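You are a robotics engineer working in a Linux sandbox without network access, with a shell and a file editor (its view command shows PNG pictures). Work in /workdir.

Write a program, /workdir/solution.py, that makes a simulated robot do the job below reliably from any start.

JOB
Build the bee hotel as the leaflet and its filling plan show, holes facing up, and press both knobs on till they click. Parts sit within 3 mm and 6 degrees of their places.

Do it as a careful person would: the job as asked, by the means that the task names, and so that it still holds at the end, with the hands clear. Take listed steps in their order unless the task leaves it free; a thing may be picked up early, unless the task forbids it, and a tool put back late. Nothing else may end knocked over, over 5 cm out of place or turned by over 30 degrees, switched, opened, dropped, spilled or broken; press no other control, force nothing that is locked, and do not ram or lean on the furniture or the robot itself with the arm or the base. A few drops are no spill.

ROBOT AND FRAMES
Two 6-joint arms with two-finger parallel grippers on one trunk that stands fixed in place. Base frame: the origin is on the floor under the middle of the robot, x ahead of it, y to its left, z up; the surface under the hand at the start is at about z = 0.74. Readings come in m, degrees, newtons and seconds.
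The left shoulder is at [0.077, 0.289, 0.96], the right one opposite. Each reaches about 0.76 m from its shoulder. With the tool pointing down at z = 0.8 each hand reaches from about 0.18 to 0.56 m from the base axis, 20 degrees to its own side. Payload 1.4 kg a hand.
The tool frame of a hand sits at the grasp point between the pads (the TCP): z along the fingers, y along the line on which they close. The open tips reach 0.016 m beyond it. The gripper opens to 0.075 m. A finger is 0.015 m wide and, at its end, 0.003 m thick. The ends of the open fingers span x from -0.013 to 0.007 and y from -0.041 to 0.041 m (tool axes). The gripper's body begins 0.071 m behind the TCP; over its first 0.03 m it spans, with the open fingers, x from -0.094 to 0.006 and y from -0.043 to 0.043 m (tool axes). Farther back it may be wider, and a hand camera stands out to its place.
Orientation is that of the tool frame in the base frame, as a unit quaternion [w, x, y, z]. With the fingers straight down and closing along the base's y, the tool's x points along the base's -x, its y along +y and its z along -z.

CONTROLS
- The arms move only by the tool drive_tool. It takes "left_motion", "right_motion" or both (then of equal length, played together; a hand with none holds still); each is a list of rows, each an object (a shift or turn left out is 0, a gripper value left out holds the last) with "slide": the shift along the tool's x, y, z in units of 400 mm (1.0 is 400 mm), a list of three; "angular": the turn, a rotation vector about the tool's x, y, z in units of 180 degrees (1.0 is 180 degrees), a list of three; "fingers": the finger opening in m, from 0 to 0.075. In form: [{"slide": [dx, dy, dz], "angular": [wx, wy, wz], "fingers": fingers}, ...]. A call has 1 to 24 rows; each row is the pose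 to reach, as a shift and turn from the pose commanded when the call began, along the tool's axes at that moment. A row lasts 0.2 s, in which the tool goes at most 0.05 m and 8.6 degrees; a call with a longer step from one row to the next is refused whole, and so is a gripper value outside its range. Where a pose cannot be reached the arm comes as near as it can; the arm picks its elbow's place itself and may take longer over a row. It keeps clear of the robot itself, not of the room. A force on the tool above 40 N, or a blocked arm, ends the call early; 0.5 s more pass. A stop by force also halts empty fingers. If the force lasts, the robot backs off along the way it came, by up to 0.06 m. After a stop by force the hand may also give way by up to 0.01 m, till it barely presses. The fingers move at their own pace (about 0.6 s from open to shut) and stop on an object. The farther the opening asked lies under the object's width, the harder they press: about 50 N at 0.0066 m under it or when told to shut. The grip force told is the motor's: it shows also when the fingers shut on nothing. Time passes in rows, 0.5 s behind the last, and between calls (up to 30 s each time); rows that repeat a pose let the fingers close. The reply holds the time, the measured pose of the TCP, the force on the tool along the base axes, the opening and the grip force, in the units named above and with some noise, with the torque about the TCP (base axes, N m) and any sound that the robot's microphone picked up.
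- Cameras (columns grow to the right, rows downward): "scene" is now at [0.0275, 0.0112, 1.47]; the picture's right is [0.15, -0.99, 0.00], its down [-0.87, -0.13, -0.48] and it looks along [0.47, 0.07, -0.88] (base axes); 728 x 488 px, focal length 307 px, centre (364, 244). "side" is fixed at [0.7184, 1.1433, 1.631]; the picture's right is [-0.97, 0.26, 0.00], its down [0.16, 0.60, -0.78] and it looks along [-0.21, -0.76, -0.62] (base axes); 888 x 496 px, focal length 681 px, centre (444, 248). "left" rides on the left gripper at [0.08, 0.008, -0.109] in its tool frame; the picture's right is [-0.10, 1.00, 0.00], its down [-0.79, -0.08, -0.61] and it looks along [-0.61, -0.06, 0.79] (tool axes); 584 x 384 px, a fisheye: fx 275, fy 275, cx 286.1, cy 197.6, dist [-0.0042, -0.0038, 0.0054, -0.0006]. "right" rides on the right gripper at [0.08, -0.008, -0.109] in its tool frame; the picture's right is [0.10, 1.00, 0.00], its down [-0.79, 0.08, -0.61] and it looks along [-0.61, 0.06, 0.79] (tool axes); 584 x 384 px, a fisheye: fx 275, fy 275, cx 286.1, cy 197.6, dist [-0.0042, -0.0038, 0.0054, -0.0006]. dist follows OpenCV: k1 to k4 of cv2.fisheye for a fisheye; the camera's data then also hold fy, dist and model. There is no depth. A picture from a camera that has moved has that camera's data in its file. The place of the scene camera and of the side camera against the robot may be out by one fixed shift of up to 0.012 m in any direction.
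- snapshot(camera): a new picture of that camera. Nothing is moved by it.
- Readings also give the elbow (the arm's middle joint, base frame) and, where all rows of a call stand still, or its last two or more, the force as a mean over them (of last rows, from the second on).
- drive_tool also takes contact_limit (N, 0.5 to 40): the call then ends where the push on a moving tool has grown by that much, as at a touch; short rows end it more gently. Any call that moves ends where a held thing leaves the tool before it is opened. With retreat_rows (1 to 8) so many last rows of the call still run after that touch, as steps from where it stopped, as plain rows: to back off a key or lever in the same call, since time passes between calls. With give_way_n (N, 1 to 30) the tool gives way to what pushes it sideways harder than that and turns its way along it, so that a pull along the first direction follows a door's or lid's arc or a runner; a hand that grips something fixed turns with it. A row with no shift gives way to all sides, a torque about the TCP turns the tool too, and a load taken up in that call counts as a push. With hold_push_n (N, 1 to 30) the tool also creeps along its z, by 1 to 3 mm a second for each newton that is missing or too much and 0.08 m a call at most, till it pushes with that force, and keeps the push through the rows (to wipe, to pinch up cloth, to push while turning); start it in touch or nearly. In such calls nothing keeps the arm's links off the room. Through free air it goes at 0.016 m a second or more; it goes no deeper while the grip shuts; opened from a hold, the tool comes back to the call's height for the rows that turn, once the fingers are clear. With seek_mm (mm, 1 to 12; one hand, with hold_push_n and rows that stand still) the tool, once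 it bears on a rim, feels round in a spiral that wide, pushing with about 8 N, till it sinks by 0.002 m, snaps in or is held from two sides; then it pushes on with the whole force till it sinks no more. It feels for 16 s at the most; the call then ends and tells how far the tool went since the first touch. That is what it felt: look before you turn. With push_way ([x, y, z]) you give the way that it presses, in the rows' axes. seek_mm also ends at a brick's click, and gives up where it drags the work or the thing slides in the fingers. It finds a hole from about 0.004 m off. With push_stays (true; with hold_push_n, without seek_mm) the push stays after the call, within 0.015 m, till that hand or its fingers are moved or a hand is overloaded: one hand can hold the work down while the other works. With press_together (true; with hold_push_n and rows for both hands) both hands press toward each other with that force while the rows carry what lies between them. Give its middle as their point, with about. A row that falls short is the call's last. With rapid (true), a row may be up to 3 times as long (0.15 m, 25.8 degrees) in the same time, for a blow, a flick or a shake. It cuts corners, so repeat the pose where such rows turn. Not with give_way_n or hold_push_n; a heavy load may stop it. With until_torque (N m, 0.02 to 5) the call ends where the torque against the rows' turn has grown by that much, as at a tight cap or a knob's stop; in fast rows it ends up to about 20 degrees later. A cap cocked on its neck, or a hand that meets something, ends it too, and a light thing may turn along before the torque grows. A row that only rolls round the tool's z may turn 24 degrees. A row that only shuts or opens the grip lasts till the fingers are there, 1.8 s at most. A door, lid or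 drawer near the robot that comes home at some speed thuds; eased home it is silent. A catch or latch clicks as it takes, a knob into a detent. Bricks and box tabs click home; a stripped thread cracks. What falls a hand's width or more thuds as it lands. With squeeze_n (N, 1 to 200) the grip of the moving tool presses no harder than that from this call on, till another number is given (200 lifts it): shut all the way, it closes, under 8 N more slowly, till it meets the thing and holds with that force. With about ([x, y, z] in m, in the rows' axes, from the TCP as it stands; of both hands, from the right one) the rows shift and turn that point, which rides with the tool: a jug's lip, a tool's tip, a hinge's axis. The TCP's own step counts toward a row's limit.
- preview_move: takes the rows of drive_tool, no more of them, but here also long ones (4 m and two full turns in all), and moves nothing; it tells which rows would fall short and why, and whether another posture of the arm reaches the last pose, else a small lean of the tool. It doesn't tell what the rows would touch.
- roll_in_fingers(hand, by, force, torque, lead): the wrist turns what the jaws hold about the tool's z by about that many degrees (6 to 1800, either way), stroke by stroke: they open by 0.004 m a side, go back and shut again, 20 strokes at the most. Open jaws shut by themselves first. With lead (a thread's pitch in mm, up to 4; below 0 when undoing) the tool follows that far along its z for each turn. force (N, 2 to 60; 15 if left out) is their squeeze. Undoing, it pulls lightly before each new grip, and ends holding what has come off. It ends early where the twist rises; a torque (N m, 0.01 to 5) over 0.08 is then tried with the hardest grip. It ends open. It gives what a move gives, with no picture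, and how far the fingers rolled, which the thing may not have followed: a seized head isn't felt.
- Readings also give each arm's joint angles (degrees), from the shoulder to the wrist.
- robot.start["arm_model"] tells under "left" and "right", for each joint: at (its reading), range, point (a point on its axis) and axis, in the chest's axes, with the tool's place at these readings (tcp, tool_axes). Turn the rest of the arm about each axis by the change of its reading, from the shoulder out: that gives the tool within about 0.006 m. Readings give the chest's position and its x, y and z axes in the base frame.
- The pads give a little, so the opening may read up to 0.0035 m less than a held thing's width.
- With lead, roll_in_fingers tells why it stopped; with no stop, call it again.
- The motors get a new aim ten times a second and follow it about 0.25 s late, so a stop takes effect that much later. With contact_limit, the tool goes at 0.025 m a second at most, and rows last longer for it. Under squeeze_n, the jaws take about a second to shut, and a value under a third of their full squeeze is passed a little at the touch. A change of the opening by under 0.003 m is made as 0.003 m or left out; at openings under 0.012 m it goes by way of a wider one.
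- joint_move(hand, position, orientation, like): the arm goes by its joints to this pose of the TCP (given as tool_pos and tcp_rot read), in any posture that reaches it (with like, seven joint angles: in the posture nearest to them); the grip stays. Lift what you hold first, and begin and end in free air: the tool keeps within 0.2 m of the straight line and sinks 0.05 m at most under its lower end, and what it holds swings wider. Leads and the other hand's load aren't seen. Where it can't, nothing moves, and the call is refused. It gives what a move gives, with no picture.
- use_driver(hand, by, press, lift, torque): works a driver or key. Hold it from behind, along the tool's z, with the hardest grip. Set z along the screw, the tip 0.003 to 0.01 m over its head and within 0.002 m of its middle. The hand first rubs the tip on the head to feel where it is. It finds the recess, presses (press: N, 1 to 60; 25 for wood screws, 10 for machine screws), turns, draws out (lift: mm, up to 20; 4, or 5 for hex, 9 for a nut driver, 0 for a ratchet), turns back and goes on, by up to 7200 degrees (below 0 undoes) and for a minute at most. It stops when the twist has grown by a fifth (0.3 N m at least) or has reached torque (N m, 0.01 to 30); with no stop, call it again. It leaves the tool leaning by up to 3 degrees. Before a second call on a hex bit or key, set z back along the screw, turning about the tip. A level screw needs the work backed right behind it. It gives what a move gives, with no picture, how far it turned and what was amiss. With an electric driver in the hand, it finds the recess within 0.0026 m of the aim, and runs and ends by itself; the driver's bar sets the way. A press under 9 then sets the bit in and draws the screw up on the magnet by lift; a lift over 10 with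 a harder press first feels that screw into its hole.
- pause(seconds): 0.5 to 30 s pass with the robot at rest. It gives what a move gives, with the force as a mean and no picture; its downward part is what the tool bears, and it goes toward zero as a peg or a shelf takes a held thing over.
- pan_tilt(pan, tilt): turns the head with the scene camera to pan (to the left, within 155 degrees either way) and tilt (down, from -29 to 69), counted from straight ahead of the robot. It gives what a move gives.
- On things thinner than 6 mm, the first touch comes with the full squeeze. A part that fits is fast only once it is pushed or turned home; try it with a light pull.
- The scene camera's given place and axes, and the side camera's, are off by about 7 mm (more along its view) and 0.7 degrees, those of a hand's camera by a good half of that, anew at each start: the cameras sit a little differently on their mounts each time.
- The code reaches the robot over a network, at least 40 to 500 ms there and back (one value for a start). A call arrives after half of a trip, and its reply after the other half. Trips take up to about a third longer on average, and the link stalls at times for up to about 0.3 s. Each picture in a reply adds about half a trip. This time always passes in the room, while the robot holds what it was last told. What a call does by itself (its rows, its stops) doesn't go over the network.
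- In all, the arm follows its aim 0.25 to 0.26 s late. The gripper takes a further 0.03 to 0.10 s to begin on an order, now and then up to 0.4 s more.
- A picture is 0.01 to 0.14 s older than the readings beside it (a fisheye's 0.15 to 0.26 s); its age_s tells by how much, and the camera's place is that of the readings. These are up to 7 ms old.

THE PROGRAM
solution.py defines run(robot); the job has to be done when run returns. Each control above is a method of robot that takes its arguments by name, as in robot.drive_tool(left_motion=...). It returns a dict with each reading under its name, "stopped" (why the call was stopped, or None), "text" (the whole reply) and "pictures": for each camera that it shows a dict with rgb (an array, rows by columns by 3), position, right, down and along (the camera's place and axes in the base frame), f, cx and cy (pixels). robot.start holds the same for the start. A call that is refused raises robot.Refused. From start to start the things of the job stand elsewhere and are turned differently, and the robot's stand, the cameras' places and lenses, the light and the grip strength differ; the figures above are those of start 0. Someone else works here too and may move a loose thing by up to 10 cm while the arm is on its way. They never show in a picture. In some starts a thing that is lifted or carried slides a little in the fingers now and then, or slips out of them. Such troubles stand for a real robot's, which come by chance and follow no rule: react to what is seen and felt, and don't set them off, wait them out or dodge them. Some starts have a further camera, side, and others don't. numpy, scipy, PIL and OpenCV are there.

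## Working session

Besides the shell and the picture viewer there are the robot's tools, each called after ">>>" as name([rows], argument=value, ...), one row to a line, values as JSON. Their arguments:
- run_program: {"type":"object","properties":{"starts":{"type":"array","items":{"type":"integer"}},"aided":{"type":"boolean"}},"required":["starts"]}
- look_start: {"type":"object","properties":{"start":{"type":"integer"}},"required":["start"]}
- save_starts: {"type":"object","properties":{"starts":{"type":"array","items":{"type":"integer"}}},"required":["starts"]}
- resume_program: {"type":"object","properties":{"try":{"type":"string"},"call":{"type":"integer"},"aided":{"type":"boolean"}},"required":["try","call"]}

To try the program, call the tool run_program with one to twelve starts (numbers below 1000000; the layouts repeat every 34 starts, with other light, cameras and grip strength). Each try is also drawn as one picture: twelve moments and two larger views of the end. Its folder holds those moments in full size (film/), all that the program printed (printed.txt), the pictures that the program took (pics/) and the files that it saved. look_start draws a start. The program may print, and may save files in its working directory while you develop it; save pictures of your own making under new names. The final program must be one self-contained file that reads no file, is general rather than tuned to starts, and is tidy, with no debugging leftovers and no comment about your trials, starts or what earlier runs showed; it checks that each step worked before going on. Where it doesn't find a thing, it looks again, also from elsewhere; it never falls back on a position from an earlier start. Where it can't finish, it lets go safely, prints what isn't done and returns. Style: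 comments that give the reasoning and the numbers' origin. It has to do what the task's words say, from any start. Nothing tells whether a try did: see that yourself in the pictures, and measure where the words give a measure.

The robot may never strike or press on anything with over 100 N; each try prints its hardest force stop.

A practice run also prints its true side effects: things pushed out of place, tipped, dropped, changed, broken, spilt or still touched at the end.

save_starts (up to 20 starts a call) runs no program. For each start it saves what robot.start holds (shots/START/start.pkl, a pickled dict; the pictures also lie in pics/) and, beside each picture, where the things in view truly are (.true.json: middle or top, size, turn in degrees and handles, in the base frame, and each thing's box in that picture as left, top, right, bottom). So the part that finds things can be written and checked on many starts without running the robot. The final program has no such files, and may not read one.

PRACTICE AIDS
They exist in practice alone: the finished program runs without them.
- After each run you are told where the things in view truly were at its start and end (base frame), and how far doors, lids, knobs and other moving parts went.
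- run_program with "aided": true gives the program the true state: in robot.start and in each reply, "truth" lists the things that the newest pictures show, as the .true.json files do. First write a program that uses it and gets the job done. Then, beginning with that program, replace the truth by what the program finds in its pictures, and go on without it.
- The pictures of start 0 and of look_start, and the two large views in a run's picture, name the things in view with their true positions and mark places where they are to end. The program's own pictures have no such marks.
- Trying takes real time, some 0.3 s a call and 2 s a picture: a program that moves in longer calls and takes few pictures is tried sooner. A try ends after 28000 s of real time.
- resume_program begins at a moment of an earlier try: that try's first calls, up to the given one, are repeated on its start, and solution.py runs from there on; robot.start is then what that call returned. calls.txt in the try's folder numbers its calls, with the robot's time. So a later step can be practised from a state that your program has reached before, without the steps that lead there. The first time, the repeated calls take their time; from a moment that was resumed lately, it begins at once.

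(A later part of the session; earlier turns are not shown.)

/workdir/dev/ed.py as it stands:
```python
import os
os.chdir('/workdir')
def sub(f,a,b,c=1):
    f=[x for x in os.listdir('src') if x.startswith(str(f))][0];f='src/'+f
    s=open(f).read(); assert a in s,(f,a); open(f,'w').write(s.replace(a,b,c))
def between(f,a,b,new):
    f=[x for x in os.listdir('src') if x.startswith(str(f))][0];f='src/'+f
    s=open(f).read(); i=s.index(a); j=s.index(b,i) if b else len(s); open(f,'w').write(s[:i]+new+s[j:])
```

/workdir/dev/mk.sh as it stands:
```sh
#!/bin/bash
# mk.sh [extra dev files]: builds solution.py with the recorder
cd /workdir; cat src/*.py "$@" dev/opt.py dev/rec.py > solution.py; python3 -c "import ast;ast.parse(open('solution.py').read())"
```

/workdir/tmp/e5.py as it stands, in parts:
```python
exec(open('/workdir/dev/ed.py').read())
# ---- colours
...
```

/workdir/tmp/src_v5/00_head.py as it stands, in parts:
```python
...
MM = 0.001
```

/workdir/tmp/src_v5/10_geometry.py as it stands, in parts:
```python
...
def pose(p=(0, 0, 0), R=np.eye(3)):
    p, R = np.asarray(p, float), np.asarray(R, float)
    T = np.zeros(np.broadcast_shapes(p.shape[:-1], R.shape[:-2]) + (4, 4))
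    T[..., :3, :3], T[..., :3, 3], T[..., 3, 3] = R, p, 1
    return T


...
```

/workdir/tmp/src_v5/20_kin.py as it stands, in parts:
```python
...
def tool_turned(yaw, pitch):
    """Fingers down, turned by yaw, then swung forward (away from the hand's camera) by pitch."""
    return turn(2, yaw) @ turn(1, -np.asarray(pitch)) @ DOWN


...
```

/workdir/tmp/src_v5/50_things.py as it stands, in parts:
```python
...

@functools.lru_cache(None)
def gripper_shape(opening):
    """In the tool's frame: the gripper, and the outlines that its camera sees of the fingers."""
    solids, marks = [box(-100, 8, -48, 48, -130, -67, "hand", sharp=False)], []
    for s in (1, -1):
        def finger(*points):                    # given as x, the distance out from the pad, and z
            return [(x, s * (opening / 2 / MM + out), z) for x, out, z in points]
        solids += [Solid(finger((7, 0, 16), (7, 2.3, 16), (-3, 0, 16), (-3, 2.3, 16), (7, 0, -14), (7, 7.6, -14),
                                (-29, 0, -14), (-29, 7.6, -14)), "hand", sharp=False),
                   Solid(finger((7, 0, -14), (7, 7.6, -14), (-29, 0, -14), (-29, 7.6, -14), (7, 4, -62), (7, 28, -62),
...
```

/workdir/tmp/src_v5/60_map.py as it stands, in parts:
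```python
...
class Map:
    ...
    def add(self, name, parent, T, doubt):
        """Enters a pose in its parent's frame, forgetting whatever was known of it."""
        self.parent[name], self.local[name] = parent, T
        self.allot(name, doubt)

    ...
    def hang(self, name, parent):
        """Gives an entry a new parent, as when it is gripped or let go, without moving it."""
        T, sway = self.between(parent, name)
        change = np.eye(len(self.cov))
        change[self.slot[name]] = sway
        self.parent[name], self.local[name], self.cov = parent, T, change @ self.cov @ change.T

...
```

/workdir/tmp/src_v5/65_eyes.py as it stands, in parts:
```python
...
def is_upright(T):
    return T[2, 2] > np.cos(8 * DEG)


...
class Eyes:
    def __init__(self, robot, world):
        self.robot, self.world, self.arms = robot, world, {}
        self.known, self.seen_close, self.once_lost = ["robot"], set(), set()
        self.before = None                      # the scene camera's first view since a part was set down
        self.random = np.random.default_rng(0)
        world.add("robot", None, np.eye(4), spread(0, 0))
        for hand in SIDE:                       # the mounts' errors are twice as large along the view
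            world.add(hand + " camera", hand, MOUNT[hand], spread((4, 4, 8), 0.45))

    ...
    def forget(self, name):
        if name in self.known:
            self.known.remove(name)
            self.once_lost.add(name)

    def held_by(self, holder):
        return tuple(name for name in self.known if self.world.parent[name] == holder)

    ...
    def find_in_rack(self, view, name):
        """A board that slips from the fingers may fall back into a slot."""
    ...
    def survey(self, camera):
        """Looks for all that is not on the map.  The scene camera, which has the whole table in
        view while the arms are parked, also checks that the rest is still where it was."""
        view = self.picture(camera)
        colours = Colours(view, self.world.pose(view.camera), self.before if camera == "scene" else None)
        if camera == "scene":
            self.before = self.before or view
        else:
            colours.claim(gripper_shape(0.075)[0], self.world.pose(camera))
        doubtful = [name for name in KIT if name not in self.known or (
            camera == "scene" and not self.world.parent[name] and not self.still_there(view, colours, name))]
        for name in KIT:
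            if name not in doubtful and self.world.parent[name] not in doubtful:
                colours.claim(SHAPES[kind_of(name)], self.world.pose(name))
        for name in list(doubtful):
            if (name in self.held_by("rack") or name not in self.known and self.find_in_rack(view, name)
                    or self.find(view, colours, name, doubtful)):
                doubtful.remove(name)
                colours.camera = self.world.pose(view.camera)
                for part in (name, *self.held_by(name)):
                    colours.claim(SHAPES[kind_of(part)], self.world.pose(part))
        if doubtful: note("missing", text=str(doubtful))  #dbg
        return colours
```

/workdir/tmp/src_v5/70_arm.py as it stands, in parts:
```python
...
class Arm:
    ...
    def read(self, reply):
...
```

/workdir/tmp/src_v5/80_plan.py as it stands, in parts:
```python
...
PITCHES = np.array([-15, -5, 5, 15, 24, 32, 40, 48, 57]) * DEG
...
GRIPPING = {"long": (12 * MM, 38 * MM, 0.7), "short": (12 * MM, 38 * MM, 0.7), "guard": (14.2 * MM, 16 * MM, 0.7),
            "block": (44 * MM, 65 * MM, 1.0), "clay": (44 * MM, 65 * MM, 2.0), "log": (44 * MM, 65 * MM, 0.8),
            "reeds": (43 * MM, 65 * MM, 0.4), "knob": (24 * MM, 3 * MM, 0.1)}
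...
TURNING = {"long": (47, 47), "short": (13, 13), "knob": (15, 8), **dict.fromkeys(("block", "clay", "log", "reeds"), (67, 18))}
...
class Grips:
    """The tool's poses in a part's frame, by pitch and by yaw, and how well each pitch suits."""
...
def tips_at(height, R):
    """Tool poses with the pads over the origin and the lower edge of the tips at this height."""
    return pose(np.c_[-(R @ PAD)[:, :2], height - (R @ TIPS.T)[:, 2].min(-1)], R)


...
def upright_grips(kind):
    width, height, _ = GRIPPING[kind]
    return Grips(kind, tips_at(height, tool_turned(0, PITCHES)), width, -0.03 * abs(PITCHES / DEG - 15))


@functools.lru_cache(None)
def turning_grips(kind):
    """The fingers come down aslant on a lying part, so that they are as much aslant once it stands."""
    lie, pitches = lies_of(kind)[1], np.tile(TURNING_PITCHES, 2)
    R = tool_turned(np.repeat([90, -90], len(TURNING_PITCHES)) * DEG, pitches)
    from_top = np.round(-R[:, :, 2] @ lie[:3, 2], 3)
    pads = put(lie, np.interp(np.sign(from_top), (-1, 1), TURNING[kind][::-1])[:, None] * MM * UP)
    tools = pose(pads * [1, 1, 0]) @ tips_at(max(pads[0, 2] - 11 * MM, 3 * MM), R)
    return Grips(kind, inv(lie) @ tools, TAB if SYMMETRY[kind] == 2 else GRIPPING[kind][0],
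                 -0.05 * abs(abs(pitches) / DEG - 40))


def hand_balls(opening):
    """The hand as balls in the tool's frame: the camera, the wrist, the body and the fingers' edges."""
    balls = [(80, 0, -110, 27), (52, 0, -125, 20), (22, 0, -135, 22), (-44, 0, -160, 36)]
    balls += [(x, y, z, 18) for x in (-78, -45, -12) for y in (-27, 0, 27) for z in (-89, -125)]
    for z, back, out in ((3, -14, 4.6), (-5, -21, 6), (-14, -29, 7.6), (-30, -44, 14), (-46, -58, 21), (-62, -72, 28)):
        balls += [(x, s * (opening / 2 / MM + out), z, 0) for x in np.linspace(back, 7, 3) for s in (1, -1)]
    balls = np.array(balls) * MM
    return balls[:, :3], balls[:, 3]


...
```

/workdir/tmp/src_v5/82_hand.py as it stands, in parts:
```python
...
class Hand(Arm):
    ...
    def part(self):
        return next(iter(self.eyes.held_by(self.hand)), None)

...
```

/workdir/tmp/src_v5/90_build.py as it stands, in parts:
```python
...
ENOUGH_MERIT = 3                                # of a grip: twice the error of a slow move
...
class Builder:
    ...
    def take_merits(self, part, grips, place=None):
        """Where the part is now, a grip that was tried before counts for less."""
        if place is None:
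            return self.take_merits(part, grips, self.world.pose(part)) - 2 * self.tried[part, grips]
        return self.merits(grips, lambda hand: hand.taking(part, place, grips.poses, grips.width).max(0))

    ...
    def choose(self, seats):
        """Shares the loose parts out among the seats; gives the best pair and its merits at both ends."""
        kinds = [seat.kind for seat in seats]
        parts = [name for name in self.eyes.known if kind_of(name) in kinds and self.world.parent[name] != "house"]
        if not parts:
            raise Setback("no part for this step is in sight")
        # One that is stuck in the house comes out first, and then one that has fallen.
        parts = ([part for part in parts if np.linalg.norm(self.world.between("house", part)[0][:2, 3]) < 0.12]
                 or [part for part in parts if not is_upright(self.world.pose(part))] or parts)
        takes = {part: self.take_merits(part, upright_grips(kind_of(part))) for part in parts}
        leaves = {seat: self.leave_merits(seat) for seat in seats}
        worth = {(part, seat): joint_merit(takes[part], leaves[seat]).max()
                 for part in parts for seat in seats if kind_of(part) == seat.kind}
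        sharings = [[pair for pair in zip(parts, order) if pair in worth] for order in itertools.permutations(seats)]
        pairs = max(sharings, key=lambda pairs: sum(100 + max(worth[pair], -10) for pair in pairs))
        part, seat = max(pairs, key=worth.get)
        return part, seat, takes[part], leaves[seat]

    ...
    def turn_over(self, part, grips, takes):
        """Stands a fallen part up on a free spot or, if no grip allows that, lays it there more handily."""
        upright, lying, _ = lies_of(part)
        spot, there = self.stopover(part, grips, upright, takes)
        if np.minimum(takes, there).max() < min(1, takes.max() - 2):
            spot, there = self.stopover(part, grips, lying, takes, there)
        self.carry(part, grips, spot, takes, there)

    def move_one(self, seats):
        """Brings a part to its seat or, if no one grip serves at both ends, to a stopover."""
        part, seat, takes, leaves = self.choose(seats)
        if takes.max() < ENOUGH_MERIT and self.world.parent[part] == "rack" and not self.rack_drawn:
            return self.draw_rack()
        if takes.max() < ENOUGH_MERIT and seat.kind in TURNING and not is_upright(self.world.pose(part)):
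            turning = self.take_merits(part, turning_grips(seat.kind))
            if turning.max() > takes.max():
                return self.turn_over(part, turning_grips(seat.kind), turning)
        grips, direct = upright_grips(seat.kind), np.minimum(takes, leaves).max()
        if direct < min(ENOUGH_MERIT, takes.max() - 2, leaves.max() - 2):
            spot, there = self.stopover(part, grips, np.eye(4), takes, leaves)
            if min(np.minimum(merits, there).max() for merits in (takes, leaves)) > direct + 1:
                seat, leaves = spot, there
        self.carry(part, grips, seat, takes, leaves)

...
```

View /workdir/tmp/a.png

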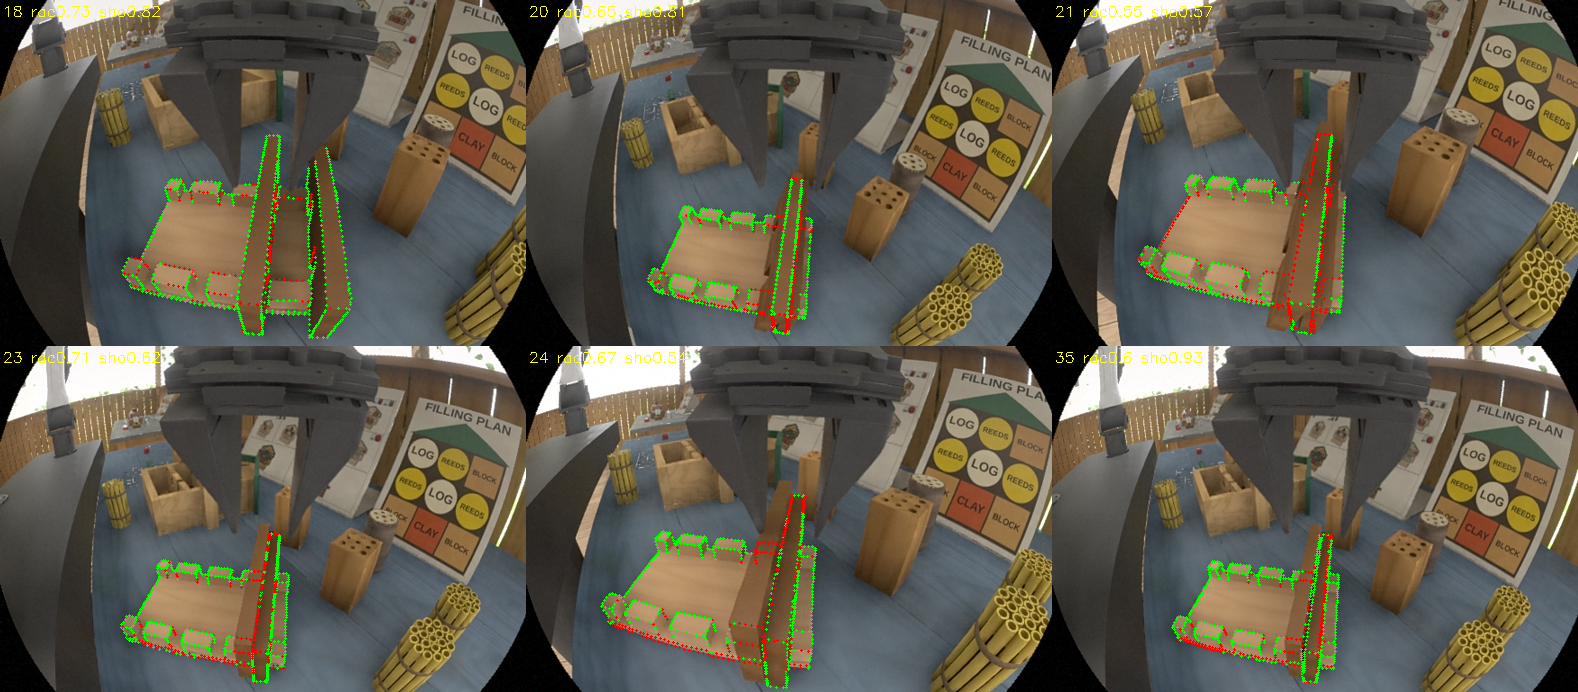

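```bash
cd /workdir && for s in 91 95 104 105 115 120 121 122 123 124 125; do python3 dev/show.py 21 $s | grep -E "missing|ends|fallen|approach|draw" | tr '\n' ';' | cut -c1-400; echo " <- $s"; done
cat > tmp/e6.py <<'EOF'
exec(open('/workdir/dev/ed.py').read())
sub(65,'''        self.known, self.seen_close, self.once_lost = ["robot"], set(), set()
''','''        self.known, self.seen_close, self.once_lost = ["robot"], set(), set()
''')
sub(65,'''            self.known.remove(name)
            self.once_lost.add(name)
''','''            self.known.remove(name)
            self.once_lost.add(name)
            self.world.hang(name, None)
''')
sub(65,'''        for name in list(doubtful):
            if (name in self.held_by("rack") or name not in self.known and self.find_in_rack(view, name)
''','''        for name in list(doubtful):
            if camera == "scene" and name in self.once_lost and name not in self.known:
                continue                        # from so far off, a fallen part can pass for an upright one
            if (name in self.held_by("rack") or name not in self.known and self.find_in_rack(view, name)
''')
sub(80,'''@functools.lru_cache(None)
def turning_grips(kind):
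''','''def turning_grips(kind):
''')
sub(80,'''def hand_balls(opening):''','''@functools.lru_cache(None)
def rescue_grips(kind):
    """For a fallen part.  A board that stands on the rack's teeth may show only 17 mm over its neighbour."""
    width, height, _ = GRIPPING[kind]
    shallow = Grips(kind, tips_at(height + 10 * MM, tool_turned(0, PITCHES)), width, upright_grips(kind).liking - 1)
    return [] if kind == "guard" else [turning_grips(kind)] + [shallow] * (kind != "knob")


def hand_balls(opening):''')
sub(90,'''                 or [part for part in parts if not is_upright(self.world.pose(part))] or parts)''','''                 or [part for part in parts if part in self.eyes.once_lost] or parts)''')
between(90,'''        if takes.max() < ENOUGH_MERIT and seat.kind in TURNING''','''        grips, direct =''','''        if takes.max() < ENOUGH_MERIT and part in self.eyes.once_lost:
            rescues = [(grips, self.take_merits(part, grips)) for grips in rescue_grips(seat.kind)]
            grips, merits = max(rescues + [(None, takes)], key=lambda rescue: rescue[1].max())
            if grips:
                return self.turn_over(part, grips, merits)
''')
EOF
python3 tmp/e6.py && dev/mk.sh dev/x_drop.py
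```

```text
 <- 91
48 approach n=1 margin=4.2;284 ends log 1 facing=76.3 ratio=27.1;286 ends log 1 facing=71.0 ratio=35.0;
 <- 95
 <- 104
145 missing ['block 2'];148 missing ['block 2'];148 fallen block 2 merit=198.5 flat=True at=[446.5 -417.6 762.0] z=[0.8 -0.7 0.0];148 ends block 2 facing=-53.7 ratio=61.4;150 approach n=1 margin=-0.0;153 ends block 2 facing=85.4 ratio=26.5;155 ends block 2 facing=94.2 ratio=21.8;231 ends block 2 facing=76.9 ratio=31.5;233 ends block 2 facing=71.5 ratio=29.2;
 <- 105
49 draw short 1 pull=[21.7 -3.7 0.0];303 ends log 2 facing=78.0 ratio=20.8;305 ends log 2 facing=73.4 ratio=19.5;
 <- 115
 <- 120
295 ends log 2 facing=76.4 ratio=29.6;297 ends log 2 facing=71.5 ratio=41.4;
 <- 121
211 ends clay facing=77.1 ratio=26.8;213 ends clay facing=72.0 ratio=25.1;
 <- 122
 <- 123
 <- 124
289 ends log 2 facing=76.1 ratio=24.6;291 ends log 2 facing=70.8 ratio=23.8;
 <- 125
```

>>> run_program(starts=[0,1,2,3,4,5,6,7,8,9,10,11], aided=true)

```text
start 0: the program ran to its end; ended at 624 s after 193 calls; force stops 0; side effects: none; picture: runs/022_start0/film.png
truly, at the start (base frame, m): long divider middle [0.337, -0.184, 0.776], turned -97.0 degrees; short divider middle [0.422, -0.195, 0.776], turned -97.0 degrees; long divider middle [0.379, -0.19, 0.776], turned -97.0 degrees; short divider middle [0.465, -0.201, 0.776], turned -97.0 degrees; drilled block middle [0.592, -0.358, 0.782], turned 135.0 degrees; clay block middle [0.533, 0.27, 0.782], turned -15.0 degrees; drilled block middle [0.298, -0.368, 0.782], turned 44.0 degrees; reed bundle middle [0.487, -0.397, 0.782], turned 177.0 degrees; drilled log middle [0.267, -0.095, 0.783], turned 101.0 degrees; reed bundle middle [0.54, -0.222, 0.782], turned -109.0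 degrees; drilled log middle [0.392, 0.527, 0.783], turned 60.0 degrees; reed bundle middle [0.271, 0.012, 0.782], turned -3.0 degrees; drilled block middle [0.554, 0.378, 0.782], turned 103.0 degrees; bird guard middle [0.372, 0.339, 0.754], turned -94.0 degrees; red knob middle [0.472, 0.537, 0.751], turned 63.0 degrees; red knob middle [0.244, 0.335, 0.751], turned 92.0 degrees
truly, at the end (base frame, m): long divider middle [0.429, -0.019, 0.778], turned -80.0 degrees; short divider middle [0.421, -0.221, 0.776], turned -95.0 degrees; long divider middle [0.372, -0.029, 0.778], turned -80.0 degrees; short divider middle [0.452, -0.2, 0.78], turned -95.0 degrees; drilled block middle [0.592, -0.358, 0.782], turned 135.0 degrees; clay block middle [0.533, 0.27, 0.782], turned -15.0 degrees; drilled block middle [0.298, -0.368, 0.782], turned 44.0 degrees; reed bundle middle [0.487, -0.397, 0.782], turned 177.0 degrees; drilled log middle [0.267, -0.095, 0.783], turned 101.0 degrees; reed bundle middle [0.54, -0.222, 0.782], turned -109.0 degrees; drilled log middle [0.392, 0.527, 0.783], turned 60.0 degrees; reed bundle middle [0.271, 0.012, 0.782], turned -3.0 degrees; drilled block middle [0.554, 0.378, 0.782], turned 103.0 degrees; bird guard middle [0.372, 0.339, 0.754], turned -94.0 degrees; red knob middle [0.472, 0.537, 0.751], turned 63.0 degrees; red knob middle [0.244, 0.335, 0.751], turned 92.0 degrees
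short dividers: dropped on purpose short 2
short dividers: short 2 is not where it was
short dividers: short 2 is not where it was
short dividers: the fingers missed short 2
short dividers: short 2 is not where it was
short dividers: short 2 is not where it was
short dividers: short 2 is not where it was
Not done: short dividers, clay and drilled blocks, logs, reed bundles, bird guard, knobs

start 1: the program ran to its end; ended at 1334 s after 389 calls; force stops 0; side effects: none; picture: runs/022_start1/film.png
truly, at the start (base frame, m): long divider middle [0.269, -0.308, 0.776], turned -91.0 degrees; short divider middle [0.355, -0.309, 0.776], turned -91.0 degrees; long divider middle [0.312, -0.309, 0.776], turned -91.0 degrees; short divider middle [0.398, -0.31, 0.776], turned -91.0 degrees; drilled block middle [0.459, -0.395, 0.782], turned -94.0 degrees; clay block middle [0.528, 0.144, 0.782], turned -167.0 degrees; drilled block middle [0.284, -0.454, 0.782], turned 148.0 degrees; reed bundle middle [0.379, -0.441, 0.782], turned 81.0 degrees; drilled log middle [0.531, -0.228, 0.783], turned 73.0 degrees; reed bundle middle [0.527, -0.432, 0.782], turned 102.0 degrees; drilled log middle [0.563, 0.343, 0.783], turned -137.0 degrees; reed bundle middle [0.516, -0.302, 0.782], turned -76.0 degrees; drilled block middle [0.38, 0.48, 0.782], turned -143.0 degrees; bird guard middle [0.369, 0.217, 0.754], turned -90.0 degrees; red knob middle [0.51, 0.27, 0.751], turned 100.0 degrees; red knob middle [0.271, 0.4, 0.751], turned 170.0 degrees
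truly, at the end (base frame, m): long divider middle [0.439, -0.051, 0.778], turned -90.0 degrees; short divider middle [0.41, -0.02, 0.778], turned -1.0 degrees; long divider middle [0.381, -0.05, 0.778], turned 90.0 degrees; short divider middle [0.409, -0.079, 0.778], turned -179.0 degrees; drilled block middle [0.538, -0.341, 0.762], turned -62.0 degrees; clay block middle [0.351, -0.048, 0.79], turned 90.0 degrees; drilled block middle [0.467, -0.109, 0.79], turned -180.0 degrees; reed bundle middle [0.38, -0.441, 0.782], turned 82.0 degrees; drilled log middle [0.531, -0.228, 0.783], turned 73.0 degrees; reed bundle middle [0.527, -0.432, 0.782], turned 102.0 degrees; drilled log middle [0.563, 0.343, 0.783], turned -137.0 degrees; reed bundle middle [0.523, -0.291, 0.782], turned -39.0 degrees; drilled block middle [0.353, 0.009, 0.79], turned 90.0 degrees; bird guard middle [0.369, 0.217, 0.754], turned -90.0 degrees; red knob middle [0.51, 0.27, 0.751], turned 100.0 degrees; red knob middle [0.271, 0.4, 0.751], turned 170.0 degrees
short dividers: dropped on purpose short 2
clay and drilled blocks: dropped on purpose block 3
clay and drilled blocks: block 3 is not where it was
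clay and drilled blocks: block 3 is not where it was
clay and drilled blocks: block 3 is not where it was
clay and drilled blocks: something keeps the hand from block 3
clay and drilled blocks: something keeps the hand from block 3
clay and drilled blocks: something keeps the hand from block 3
Not done: clay and drilled blocks, logs, reed bundles, bird guard, knobs

start 2: the program ran to its end; ended at 1062 s after 290 calls; force stops 0; side effects: none; picture: runs/022_start2/film.png
truly, at the start (base frame, m): long divider middle [0.204, -0.471, 0.776], turned -90.0 degrees; short divider middle [0.29, -0.471, 0.776], turned -90.0 degrees; long divider middle [0.247, -0.471, 0.776], turned -90.0 degrees; short divider middle [0.333, -0.471, 0.776], turned -90.0 degrees; drilled block middle [0.411, -0.562, 0.782], turned -5.0 degrees; clay block middle [0.442, 0.013, 0.782], turned 5.0 degrees; drilled block middle [0.38, -0.625, 0.782], turned -89.0 degrees; reed bundle middle [0.484, -0.536, 0.782], turned -163.0 degrees; drilled log middle [0.431, -0.316, 0.783], turned -82.0 degrees; reed bundle middle [0.465, -0.409, 0.782], turned 145.0 degrees; drilled log middle [0.353, 0.299, 0.783], turned 34.0 degrees; reed bundle middle [0.527, -0.319, 0.782], turned -144.0 degrees; drilled block middle [0.551, 0.186, 0.782], turned -174.0 degrees; bird guard middle [0.284, 0.128, 0.754], turned -90.0 degrees; red knob middle [0.582, 0.257, 0.751], turned 141.0 degrees; red knob middle [0.223, 0.368, 0.751], turned 53.0 degrees
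truly, at the end (base frame, m): long divider middle [0.389, -0.149, 0.778], turned 90.0 degrees; short divider middle [0.359, -0.119, 0.778], turned -1.0 degrees; long divider middle [0.332, -0.149, 0.778], turned 90.0 degrees; short divider middle [0.359, -0.178, 0.778], turned 0.0 degrees; drilled block middle [0.411, -0.562, 0.782], turned -5.0 degrees; clay block middle [0.303, -0.149, 0.79], turned 0.0 degrees; drilled block middle [0.38, -0.625, 0.782], turned -89.0 degrees; reed bundle middle [0.484, -0.536, 0.782], turned -163.0 degrees; drilled log middle [0.431, -0.316, 0.783], turned -82.0 degrees; reed bundle middle [0.465, -0.409, 0.782], turned 145.0 degrees; drilled log middle [0.353, 0.299, 0.783], turned 34.0 degrees; reed bundle middle [0.527, -0.319, 0.782], turned -144.0 degrees; drilled block middle [0.451, 0.168, 0.762], turned 161.0 degrees; bird guard middle [0.284, 0.128, 0.754], turned -90.0 degrees; red knob middle [0.582, 0.257, 0.751], turned 141.0 degrees; red knob middle [0.223, 0.368, 0.751], turned 53.0 degrees
clay and drilled blocks: dropped on purpose block 1
clay and drilled blocks: block 1 is not where it was
clay and drilled blocks: block 1 is not where it was
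clay and drilled blocks: block 1 is not where it was
clay and drilled blocks: block 1 is not where it was
clay and drilled blocks: block 1 is not where it was
clay and drilled blocks: block 1 is not where it was
Not done: clay and drilled blocks, logs, reed bundles, bird guard, knobs

start 3: the program ran to its end; ended at 444 s after 114 calls; force stops 0; side effects: none; picture: runs/022_start3/film.png
truly, at the start (base frame, m): long divider middle [0.291, -0.481, 0.776], turned -63.0 degrees; short divider middle [0.368, -0.443, 0.776], turned -63.0 degrees; long divider middle [0.329, -0.462, 0.776], turned -63.0 degrees; short divider middle [0.406, -0.423, 0.776], turned -63.0 degrees; drilled block middle [0.505, -0.453, 0.782], turned 86.0 degrees; clay block middle [0.545, 0.116, 0.782], turned -106.0 degrees; drilled block middle [0.498, -0.375, 0.782], turned 8.0 degrees; reed bundle middle [0.51, -0.538, 0.782], turned -47.0 degrees; drilled log middle [0.569, -0.446, 0.783], turned -101.0 degrees; reed bundle middle [0.483, -0.622, 0.782], turned 69.0 degrees; drilled log middle [0.668, 0.112, 0.783], turned 1.0 degrees; reed bundle middle [0.259, -0.273, 0.782], turned -92.0 degrees; drilled block middle [0.693, 0.265, 0.782], turned -60.0 degrees; bird guard middle [0.351, 0.149, 0.754], turned 90.0 degrees; red knob middle [0.393, 0.335, 0.751], turned -169.0 degrees; red knob middle [0.305, 0.338, 0.751], turned -59.0 degrees
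truly, at the end (base frame, m): long divider middle [0.344, -0.33, 0.784], turned -64.0 degrees; short divider middle [0.368, -0.443, 0.776], turned -63.0 degrees; long divider middle [0.329, -0.462, 0.776], turned -63.0 degrees; short divider middle [0.406, -0.423, 0.776], turned -63.0 degrees; drilled block middle [0.505, -0.453, 0.782], turned 86.0 degrees; clay block middle [0.545, 0.116, 0.782], turned -106.0 degrees; drilled block middle [0.498, -0.375, 0.782], turned 8.0 degrees; reed bundle middle [0.51, -0.538, 0.782], turned -47.0 degrees; drilled log middle [0.569, -0.446, 0.783], turned -101.0 degrees; reed bundle middle [0.483, -0.622, 0.782], turned 69.0 degrees; drilled log middle [0.668, 0.112, 0.783], turned 1.0 degrees; reed bundle middle [0.259, -0.273, 0.782], turned -92.0 degrees; drilled block middle [0.693, 0.265, 0.782], turned -60.0 degrees; bird guard middle [0.351, 0.149, 0.754], turned 90.0 degrees; red knob middle [0.393, 0.335, 0.751], turned -169.0 degrees; red knob middle [0.305, 0.338, 0.751], turned -59.0 degrees
long dividers: dropped on purpose long 1
long dividers: long 1 is not where it was
long dividers: long 1 is not where it was
long dividers: long 1 is not where it was
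long dividers: long 1 is not where it was
long dividers: long 1 is not where it was
long dividers: long 1 is not where it was
Not done: long dividers, short dividers, clay and drilled blocks, logs, reed bundles, bird guard, knobs

start 4: the program ran to its end; ended at 1249 s after 372 calls; force stops 0; side effects: none; picture: runs/022_start4/film.png
truly, at the start (base frame, m): long divider middle [0.278, -0.296, 0.776], turned -104.0 degrees; short divider middle [0.361, -0.317, 0.776], turned -104.0 degrees; long divider middle [0.319, -0.306, 0.776], turned -104.0 degrees; short divider middle [0.403, -0.327, 0.776], turned -104.0 degrees; drilled block middle [0.583, -0.384, 0.782], turned -158.0 degrees; clay block middle [0.497, 0.255, 0.782], turned 110.0 degrees; drilled block middle [0.492, -0.305, 0.782], turned -100.0 degrees; reed bundle middle [0.364, -0.473, 0.782], turned 156.0 degrees; drilled log middle [0.266, -0.024, 0.783], turned -100.0 degrees; reed bundle middle [0.48, -0.159, 0.782], turned -88.0 degrees; drilled log middle [0.376, 0.445, 0.783], turned 113.0 degrees; reed bundle middle [0.575, -0.186, 0.782], turned 84.0 degrees; drilled block middle [0.644, 0.336, 0.782], turned -72.0 degrees; bird guard middle [0.33, 0.255, 0.754], turned -92.0 degrees; red knob middle [0.5, 0.438, 0.751], turned -24.0 degrees; red knob middle [0.242, 0.454, 0.751], turned 160.0 degrees
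truly, at the end (base frame, m): long divider middle [0.439, -0.001, 0.778], turned -90.0 degrees; short divider middle [0.411, 0.027, 0.778], turned -180.0 degrees; long divider middle [0.381, -0.001, 0.778], turned -90.0 degrees; short divider middle [0.411, -0.031, 0.778], turned -180.0 degrees; drilled block middle [0.583, -0.384, 0.782], turned -158.0 degrees; clay block middle [0.489, 0.209, 0.762], turned -14.0 degrees; drilled block middle [0.492, -0.305, 0.782], turned -100.0 degrees; reed bundle middle [0.364, -0.473, 0.782], turned 156.0 degrees; drilled log middle [0.266, -0.024, 0.783], turned -100.0 degrees; reed bundle middle [0.48, -0.159, 0.782], turned -88.0 degrees; drilled log middle [0.376, 0.445, 0.783], turned 113.0 degrees; reed bundle middle [0.575, -0.186, 0.782], turned 84.0 degrees; drilled block middle [0.644, 0.336, 0.782], turned -72.0 degrees; bird guard middle [0.33, 0.255, 0.754], turned -92.0 degrees; red knob middle [0.5, 0.438, 0.751], turned -24.0 degrees; red knob middle [0.242, 0.454, 0.751], turned 160.0 degrees
long dividers: dropped on purpose long 1
long dividers: long 1 does not go in
clay and drilled blocks: dropped on purpose clay
clay and drilled blocks: clay is not where it was
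clay and drilled blocks: clay has its holes at the other end
clay and drilled blocks: clay is not where it was
clay and drilled blocks: clay is not where it was
clay and drilled blocks: clay has its holes at the other end
clay and drilled blocks: clay has its holes at the other end
Not done: clay and drilled blocks, logs, reed bundles, bird guard, knobs

start 5: the program ran to its end; ended at 439 s after 151 calls; force stops 0; side effects: none; picture: runs/022_start5/film.png
truly, at the start (base frame, m): long divider middle [0.287, -0.17, 0.776], turned -84.0 degrees; short divider middle [0.373, -0.161, 0.776], turned -84.0 degrees; long divider middle [0.33, -0.165, 0.776], turned -84.0 degrees; short divider middle [0.415, -0.157, 0.776], turned -84.0 degrees; drilled block middle [0.517, -0.28, 0.782], turned 6.0 degrees; clay block middle [0.618, 0.36, 0.782], turned 166.0 degrees; drilled block middle [0.502, -0.198, 0.782], turned -87.0 degrees; reed bundle middle [0.431, -0.364, 0.782], turned 108.0 degrees; drilled log middle [0.62, -0.243, 0.783], turned -163.0 degrees; reed bundle middle [0.631, -0.17, 0.782], turned -18.0 degrees; drilled log middle [0.631, 0.568, 0.783], turned -17.0 degrees; reed bundle middle [0.493, -0.1, 0.782], turned -69.0 degrees; drilled block middle [0.422, 0.556, 0.782], turned 142.0 degrees; bird guard middle [0.363, 0.364, 0.754], turned -84.0 degrees; red knob middle [0.526, 0.347, 0.751], turned -55.0 degrees; red knob middle [0.327, 0.602, 0.751], turned -2.0 degrees
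truly, at the end (base frame, m): long divider middle [0.489, 0.1, 0.778], turned -90.0 degrees; short divider middle [0.374, -0.076, 0.762], turned -88.0 degrees; long divider middle [0.431, 0.1, 0.778], turned -90.0 degrees; short divider middle [0.417, -0.158, 0.776], turned -85.0 degrees; drilled block middle [0.517, -0.28, 0.782], turned 6.0 degrees; clay block middle [0.618, 0.36, 0.782], turned 166.0 degrees; drilled block middle [0.502, -0.198, 0.782], turned -87.0 degrees; reed bundle middle [0.431, -0.364, 0.782], turned 108.0 degrees; drilled log middle [0.62, -0.243, 0.783], turned -163.0 degrees; reed bundle middle [0.631, -0.17, 0.782], turned -18.0 degrees; drilled log middle [0.631, 0.568, 0.783], turned -17.0 degrees; reed bundle middle [0.493, -0.1, 0.782], turned -69.0 degrees; drilled block middle [0.422, 0.556, 0.782], turned 142.0 degrees; bird guard middle [0.363, 0.364, 0.754], turned -84.0 degrees; red knob middle [0.526, 0.347, 0.751], turned -55.0 degrees; red knob middle [0.327, 0.602, 0.751], turned -2.0 degrees
long dividers: dropped on purpose long 1
short dividers: dropped on purpose short 1
short dividers: the left arm's move was cut short (out of reach)
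short dividers: the left arm's move was cut short (out of reach)
short dividers: the left arm's move was cut short (out of reach)
short dividers: the left arm's move was cut short (out of reach)
short dividers: the left arm's move was cut short (out of reach)
short dividers: the left arm's move was cut short (out of reach)
the left arm's move was cut short (out of reach)
the left arm's move was cut short (out of reach)
the left arm's move was cut short (out of reach)
Not done: short dividers, clay and drilled blocks, logs, reed bundles, bird guard, knobs

start 6: the program ran to its end; ended at 729 s after 253 calls; force stops 0; side effects: none; picture: runs/022_start6/film.png
truly, at the start (base frame, m): long divider middle [0.235, -0.2, 0.776], turned -128.0 degrees; short divider middle [0.303, -0.253, 0.776], turned -128.0 degrees; long divider middle [0.269, -0.227, 0.776], turned -128.0 degrees; short divider middle [0.337, -0.279, 0.776], turned -128.0 degrees; drilled block middle [0.456, -0.164, 0.782], turned 32.0 degrees; clay block middle [0.449, 0.256, 0.782], turned -123.0 degrees; drilled block middle [0.436, -0.301, 0.782], turned -168.0 degrees; reed bundle middle [0.456, -0.427, 0.782], turned 179.0 degrees; drilled log middle [0.517, -0.282, 0.783], turned 161.0 degrees; reed bundle middle [0.388, -0.424, 0.782], turned -74.0 degrees; drilled log middle [0.465, 0.53, 0.783], turned 173.0 degrees; reed bundle middle [0.202, 0.041, 0.782], turned -9.0 degrees; drilled block middle [0.567, 0.497, 0.782], turned -50.0 degrees; bird guard middle [0.306, 0.319, 0.754], turned -93.0 degrees; red knob middle [0.323, 0.605, 0.751], turned 51.0 degrees; red knob middle [0.515, 0.255, 0.751], turned -104.0 degrees
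truly, at the end (base frame, m): long divider middle [0.331, 0.05, 0.778], turned -90.0 degrees; short divider middle [0.359, 0.079, 0.778], turned 180.0 degrees; long divider middle [0.389, 0.05, 0.778], turned -90.0 degrees; short divider middle [0.361, 0.021, 0.778], turned -180.0 degrees; drilled block middle [0.456, -0.164, 0.782], turned 32.0 degrees; clay block middle [0.39, 0.512, 0.762], turned 34.0 degrees; drilled block middle [0.436, -0.301, 0.782], turned -168.0 degrees; reed bundle middle [0.456, -0.427, 0.782], turned 179.0 degrees; drilled log middle [0.517, -0.282, 0.783], turned 161.0 degrees; reed bundle middle [0.388, -0.424, 0.782], turned -74.0 degrees; drilled log middle [0.465, 0.53, 0.783], turned 173.0 degrees; reed bundle middle [0.202, 0.041, 0.782], turned -9.0 degrees; drilled block middle [0.567, 0.497, 0.782], turned -50.0 degrees; bird guard middle [0.304, 0.318, 0.754], turned -94.0 degrees; red knob middle [0.323, 0.605, 0.751], turned 51.0 degrees; red knob middle [0.515, 0.255, 0.751], turned -104.0 degrees
clay and drilled blocks: dropped on purpose clay
clay and drilled blocks: clay has its holes at the other end
clay and drilled blocks: clay is not where it was
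clay and drilled blocks: clay is not where it was
clay and drilled blocks: clay has its holes at the other end
clay and drilled blocks: clay has its holes at the other end
clay and drilled blocks: clay is not where it was
Not done: clay and drilled blocks, logs, reed bundles, bird guard, knobs

start 7: the program ran to its end; ended at 883 s after 310 calls; force stops 0; side effects: none; picture: runs/022_start7/film.png
truly, at the start (base frame, m): long divider middle [0.25, -0.304, 0.776], turned -80.0 degrees; short divider middle [0.335, -0.289, 0.776], turned -80.0 degrees; long divider middle [0.292, -0.296, 0.776], turned -80.0 degrees; short divider middle [0.377, -0.281, 0.776], turned -80.0 degrees; drilled block middle [0.418, -0.421, 0.782], turned -65.0 degrees; clay block middle [0.532, 0.319, 0.782], turned 166.0 degrees; drilled block middle [0.25, -0.471, 0.782], turned -15.0 degrees; reed bundle middle [0.593, -0.389, 0.782], turned -166.0 degrees; drilled log middle [0.463, -0.223, 0.783], turned 111.0 degrees; reed bundle middle [0.494, -0.307, 0.782], turned -144.0 degrees; drilled log middle [0.507, 0.156, 0.783], turned -8.0 degrees; reed bundle middle [0.603, -0.236, 0.782], turned 9.0 degrees; drilled block middle [0.364, 0.459, 0.782], turned 155.0 degrees; bird guard middle [0.34, 0.216, 0.754], turned -98.0 degrees; red knob middle [0.286, 0.483, 0.751], turned 105.0 degrees; red knob middle [0.545, 0.41, 0.751], turned -89.0 degrees
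truly, at the end (base frame, m): long divider middle [0.439, -0.05, 0.778], turned 90.0 degrees; short divider middle [0.41, -0.021, 0.778], turned 1.0 degrees; long divider middle [0.382, -0.049, 0.778], turned 90.0 degrees; short divider middle [0.41, -0.078, 0.778], turned 0.0 degrees; drilled block middle [0.353, 0.008, 0.79], turned 90.0 degrees; clay block middle [0.353, -0.05, 0.79], turned 91.0 degrees; drilled block middle [0.313, -0.408, 0.762], turned -39.0 degrees; reed bundle middle [0.593, -0.389, 0.782], turned -166.0 degrees; drilled log middle [0.463, -0.223, 0.783], turned 111.0 degrees; reed bundle middle [0.494, -0.307, 0.782], turned -144.0 degrees; drilled log middle [0.507, 0.156, 0.783], turned -8.0 degrees; reed bundle middle [0.603, -0.236, 0.782], turned 9.0 degrees; drilled block middle [0.468, -0.107, 0.79], turned 92.0 degrees; bird guard middle [0.34, 0.216, 0.754], turned -98.0 degrees; red knob middle [0.286, 0.483, 0.751], turned 105.0 degrees; red knob middle [0.532, 0.409, 0.751], turned -92.0 degrees
clay and drilled blocks: dropped on purpose block 1
clay and drilled blocks: the right arm's move was cut short (stopped in row 14 (right hand): the held thing left the tool)
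clay and drilled blocks: block 3 has its holes at the other end
clay and drilled blocks: block 3 has its holes at the other end
clay and drilled blocks: block 3 has its holes at the other end
clay and drilled blocks: block 3 has its holes at the other end
clay and drilled blocks: block 3 has its holes at the other end
Not done: clay and drilled blocks, logs, reed bundles, bird guard, knobs

start 8: the program ran to its end; ended at 275 s after 83 calls; force stops 5, the hardest at 40 N; side effects: none; picture: runs/022_start8/film.png
truly, at the start (base frame, m): long divider middle [0.298, -0.309, 0.776], turned -86.0 degrees; short divider middle [0.384, -0.302, 0.776], turned -86.0 degrees; long divider middle [0.341, -0.305, 0.776], turned -86.0 degrees; short divider middle [0.427, -0.299, 0.776], turned -86.0 degrees; drilled block middle [0.37, -0.17, 0.782], turned -53.0 degrees; clay block middle [0.572, 0.176, 0.782], turned 68.0 degrees; drilled block middle [0.361, -0.455, 0.782], turned 59.0 degrees; reed bundle middle [0.537, -0.302, 0.782], turned -145.0 degrees; drilled log middle [0.509, -0.226, 0.783], turned -21.0 degrees; reed bundle middle [0.629, -0.283, 0.782], turned -27.0 degrees; drilled log middle [0.659, 0.267, 0.783], turned 42.0 degrees; reed bundle middle [0.539, -0.431, 0.782], turned 94.0 degrees; drilled block middle [0.444, 0.508, 0.782], turned 7.0 degrees; bird guard middle [0.41, 0.297, 0.754], turned -101.0 degrees; red knob middle [0.576, 0.386, 0.751], turned 39.0 degrees; red knob middle [0.625, 0.469, 0.751], turned -27.0 degrees
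truly, at the end (base frame, m): long divider middle [0.298, -0.309, 0.776], turned -86.0 degrees; short divider middle [0.383, -0.302, 0.776], turned -86.0 degrees; long divider middle [0.403, -0.239, 0.792], turned -94.0 degrees; short divider middle [0.43, -0.299, 0.776], turned -86.0 degrees; drilled block middle [0.37, -0.169, 0.782], turned -53.0 degrees; clay block middle [0.572, 0.176, 0.782], turned 68.0 degrees; drilled block middle [0.361, -0.455, 0.782], turned 59.0 degrees; reed bundle middle [0.537, -0.302, 0.782], turned -145.0 degrees; drilled log middle [0.509, -0.226, 0.783], turned -21.0 degrees; reed bundle middle [0.629, -0.283, 0.782], turned -27.0 degrees; drilled log middle [0.659, 0.267, 0.783], turned 42.0 degrees; reed bundle middle [0.539, -0.431, 0.782], turned 94.0 degrees; drilled block middle [0.444, 0.508, 0.782], turned 7.0 degrees; bird guard middle [0.41, 0.297, 0.754], turned -101.0 degrees; red knob middle [0.576, 0.386, 0.751], turned 39.0 degrees; red knob middle [0.625, 0.469, 0.751], turned -27.0 degrees
long dividers: dropped on purpose long 2
long dividers: long 2 is not where it was
long dividers: long 2 is not where it was
long dividers: the right arm's move was cut short (stopped in row 12 (right hand): the force on the tool passed its limit at 40 N (the readings are from after the stop))
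long dividers: the right arm's move was cut short (stopped in row 3 (right hand): the force on the tool passed its limit at 40 N (the readings are from after the stop))
long dividers: the right arm's move was cut short (stopped in row 8 (right hand): the force on the tool passed its limit at 40 N (the readings are from after the stop))
long dividers: the right arm's move was cut short (stopped in row 6 (right hand): the force on the tool passed its limit at 40 N (the readings are from after the stop))
the right arm's move was cut short (stopped in row 5 (right hand): the force on the tool passed its limit at 40 N (the readings are from after the stop))
Not done: long dividers, short dividers, clay and drilled blocks, logs, reed bundles, bird guard, knobs

start 9: the program ran to its end; ended at 1127 s after 355 calls; force stops 1, the hardest at 40 N; side effects: none; picture: runs/022_start9/film.png
truly, at the start (base frame, m): long divider middle [0.205, -0.397, 0.776], turned -75.0 degrees; short divider middle [0.289, -0.375, 0.776], turned -75.0 degrees; long divider middle [0.247, -0.386, 0.776], turned -75.0 degrees; short divider middle [0.33, -0.364, 0.776], turned -75.0 degrees; drilled block middle [0.543, -0.38, 0.782], turned -99.0 degrees; clay block middle [0.212, -0.133, 0.782], turned -55.0 degrees; drilled block middle [0.396, -0.536, 0.782], turned -123.0 degrees; reed bundle middle [0.319, -0.561, 0.782], turned -144.0 degrees; drilled log middle [0.189, -0.239, 0.783], turned 77.0 degrees; reed bundle middle [0.44, -0.412, 0.782], turned -162.0 degrees; drilled log middle [0.439, 0.083, 0.783], turned 41.0 degrees; reed bundle middle [0.421, -0.299, 0.782], turned -99.0 degrees; drilled block middle [0.53, 0.276, 0.782], turned -20.0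 degrees; bird guard middle [0.268, 0.201, 0.754], turned -97.0 degrees; red knob middle [0.521, 0.112, 0.751], turned 69.0 degrees; red knob middle [0.37, 0.371, 0.751], turned -168.0 degrees
truly, at the end (base frame, m): long divider middle [0.388, -0.1, 0.778], turned 90.0 degrees; short divider middle [0.359, -0.071, 0.778], turned 0.0 degrees; long divider middle [0.331, -0.1, 0.778], turned 90.0 degrees; short divider middle [0.36, -0.128, 0.778], turned 0.0 degrees; drilled block middle [0.543, -0.38, 0.782], turned -99.0 degrees; clay block middle [0.212, -0.133, 0.782], turned -55.0 degrees; drilled block middle [0.418, -0.158, 0.79], turned -180.0 degrees; reed bundle middle [0.319, -0.561, 0.782], turned -144.0 degrees; drilled log middle [0.189, -0.239, 0.783], turned 77.0 degrees; reed bundle middle [0.44, -0.412, 0.782], turned -162.0 degrees; drilled log middle [0.439, 0.083, 0.783], turned 41.0 degrees; reed bundle middle [0.421, -0.299, 0.782], turned -99.0 degrees; drilled block middle [0.662, 0.321, 0.762], turned -14.0 degrees; bird guard middle [0.268, 0.201, 0.754], turned -97.0 degrees; red knob middle [0.521, 0.112, 0.751], turned 69.0 degrees; red knob middle [0.37, 0.371, 0.751], turned -168.0 degrees
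clay and drilled blocks: dropped on purpose block 1
clay and drilled blocks: block 2 is not where it was
clay and drilled blocks: dropped on purpose block 2
clay and drilled blocks: block 2 has its holes at the other end
clay and drilled blocks: the left arm's move was cut short (stopped in row 8 (left hand): the force on the tool passed its limit at 40 N (the readings are from after the stop))
clay and drilled blocks: something keeps the hand from block 2
clay and drilled blocks: something keeps the hand from block 2
Not done: clay and drilled blocks, logs, reed bundles, bird guard, knobs

start 10: the program ran to its end; ended at 1072 s after 313 calls; force stops 0; side effects: none; picture: runs/022_start10/film.png
truly, at the start (base frame, m): long divider middle [0.319, -0.296, 0.776], turned -81.0 degrees; short divider middle [0.404, -0.282, 0.776], turned -81.0 degrees; long divider middle [0.361, -0.289, 0.776], turned -81.0 degrees; short divider middle [0.446, -0.275, 0.776], turned -81.0 degrees; drilled block middle [0.526, -0.304, 0.782], turned 153.0 degrees; clay block middle [0.63, 0.138, 0.782], turned 40.0 degrees; drilled block middle [0.345, -0.492, 0.782], turned -57.0 degrees; reed bundle middle [0.641, -0.471, 0.782], turned 52.0 degrees; drilled log middle [0.282, -0.09, 0.783], turned 77.0 degrees; reed bundle middle [0.599, -0.387, 0.782], turned -68.0 degrees; drilled log middle [0.292, 0.413, 0.783], turned 160.0 degrees; reed bundle middle [0.615, -0.228, 0.782], turned -177.0 degrees; drilled block middle [0.677, 0.322, 0.782], turned 30.0 degrees; bird guard middle [0.444, 0.235, 0.754], turned -4.0 degrees; red knob middle [0.531, 0.381, 0.751], turned 112.0 degrees; red knob middle [0.455, 0.409, 0.751], turned -34.0 degrees
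truly, at the end (base frame, m): long divider middle [0.489, -0.049, 0.778], turned 90.0 degrees; short divider middle [0.273, 0.021, 0.746], turned 58.0 degrees; long divider middle [0.431, -0.05, 0.778], turned -90.0 degrees; short divider middle [0.46, -0.079, 0.778], turned -180.0 degrees; drilled block middle [0.526, -0.304, 0.782], turned 153.0 degrees; clay block middle [0.63, 0.138, 0.782], turned 40.0 degrees; drilled block middle [0.345, -0.492, 0.782], turned -57.0 degrees; reed bundle middle [0.641, -0.471, 0.782], turned 52.0 degrees; drilled log middle [0.282, -0.09, 0.783], turned 77.0 degrees; reed bundle middle [0.599, -0.387, 0.782], turned -68.0 degrees; drilled log middle [0.292, 0.413, 0.783], turned 160.0 degrees; reed bundle middle [0.615, -0.228, 0.782], turned -177.0 degrees; drilled block middle [0.677, 0.322, 0.782], turned 30.0 degrees; bird guard middle [0.444, 0.235, 0.754], turned -4.0 degrees; red knob middle [0.531, 0.381, 0.751], turned 112.0 degrees; red knob middle [0.455, 0.409, 0.751], turned -34.0 degrees
long dividers: dropped on purpose long 2
short dividers: dropped on purpose short 1
short dividers: the fingers missed short 1
short dividers: short 1 is not where it was
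short dividers: the left arm's move was cut short (out of reach)
short dividers: short 1 is not where it was
short dividers: short 1 is not where it was
short dividers: short 1 is not where it was
Not done: short dividers, clay and drilled blocks, logs, reed bundles, bird guard, knobs

start 11: the program ran to its end; ended at 2637 s after 879 calls; force stops 0; side effects: none; picture: runs/022_start11/film.png
truly, at the start (base frame, m): long divider middle [0.279, -0.376, 0.776], turned -92.0 degrees; short divider middle [0.365, -0.38, 0.776], turned -92.0 degrees; long divider middle [0.322, -0.378, 0.776], turned -92.0 degrees; short divider middle [0.408, -0.382, 0.776], turned -92.0 degrees; drilled block middle [0.475, -0.519, 0.782], turned 105.0 degrees; clay block middle [0.549, 0.149, 0.782], turned 129.0 degrees; drilled block middle [0.411, -0.251, 0.782], turned -106.0 degrees; reed bundle middle [0.605, -0.426, 0.782], turned 0.0 degrees; drilled log middle [0.485, -0.284, 0.783], turned 11.0 degrees; reed bundle middle [0.527, -0.396, 0.782], turned -51.0 degrees; drilled log middle [0.538, 0.23, 0.783], turned -117.0 degrees; reed bundle middle [0.594, -0.232, 0.782], turned 161.0 degrees; drilled block middle [0.572, 0.372, 0.782], turned 152.0 degrees; bird guard middle [0.346, 0.237, 0.754], turned -90.0 degrees; red knob middle [0.493, 0.444, 0.751], turned 173.0 degrees; red knob middle [0.67, 0.255, 0.751], turned -120.0 degrees
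truly, at the end (base frame, m): long divider middle [0.489, -0.049, 0.778], turned 90.0 degrees; short divider middle [0.46, -0.021, 0.778], turned 0.0 degrees; long divider middle [0.431, -0.049, 0.778], turned -90.0 degrees; short divider middle [0.46, -0.078, 0.778], turned 0.0 degrees; drilled block middle [0.518, -0.108, 0.79], turned -90.0 degrees; clay block middle [0.403, -0.049, 0.79], turned 90.0 degrees; drilled block middle [0.401, 0.007, 0.79], turned 0.0 degrees; reed bundle middle [0.461, -0.109, 0.79], turned -111.0 degrees; drilled log middle [0.459, -0.05, 0.79], turned 42.0 degrees; reed bundle middle [0.46, 0.009, 0.79], turned 77.0 degrees; drilled log middle [0.517, 0.009, 0.791], turned -170.0 degrees; reed bundle middle [0.519, -0.051, 0.79], turned 167.0 degrees; drilled block middle [0.403, -0.108, 0.79], turned -90.0 degrees; bird guard middle [0.46, -0.05, 0.859], turned -90.0 degrees; red knob middle [0.46, 0.056, 0.869], turned 32.0 degrees; red knob middle [0.281, 0.029, 0.752], turned -162.0 degrees
long dividers: dropped on purpose long 2
clay and drilled blocks: dropped on purpose clay
clay and drilled blocks: dropped on purpose block 1
clay and drilled blocks: dropped on purpose block 2
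clay and drilled blocks: the right arm's move was cut short (stopped in row 8 (right hand): the held thing left the tool)
logs: dropped on purpose log 1
reed bundles: dropped on purpose reeds 2
reed bundles: dropped on purpose reeds 3
bird guard: dropped on purpose guard
bird guard: the right arm's move was cut short (stopped in row 8 (right hand): the held thing left the tool)
knobs: dropped on purpose knob 1
knobs: dropped on purpose knob 2
knobs: knob 2 is not where it was
knobs: knob 2 is not where it was
knobs: knob 2 is not where it was
knobs: knob 2 is not where it was
knobs: knob 2 is not where it was
Not done: knobs
```

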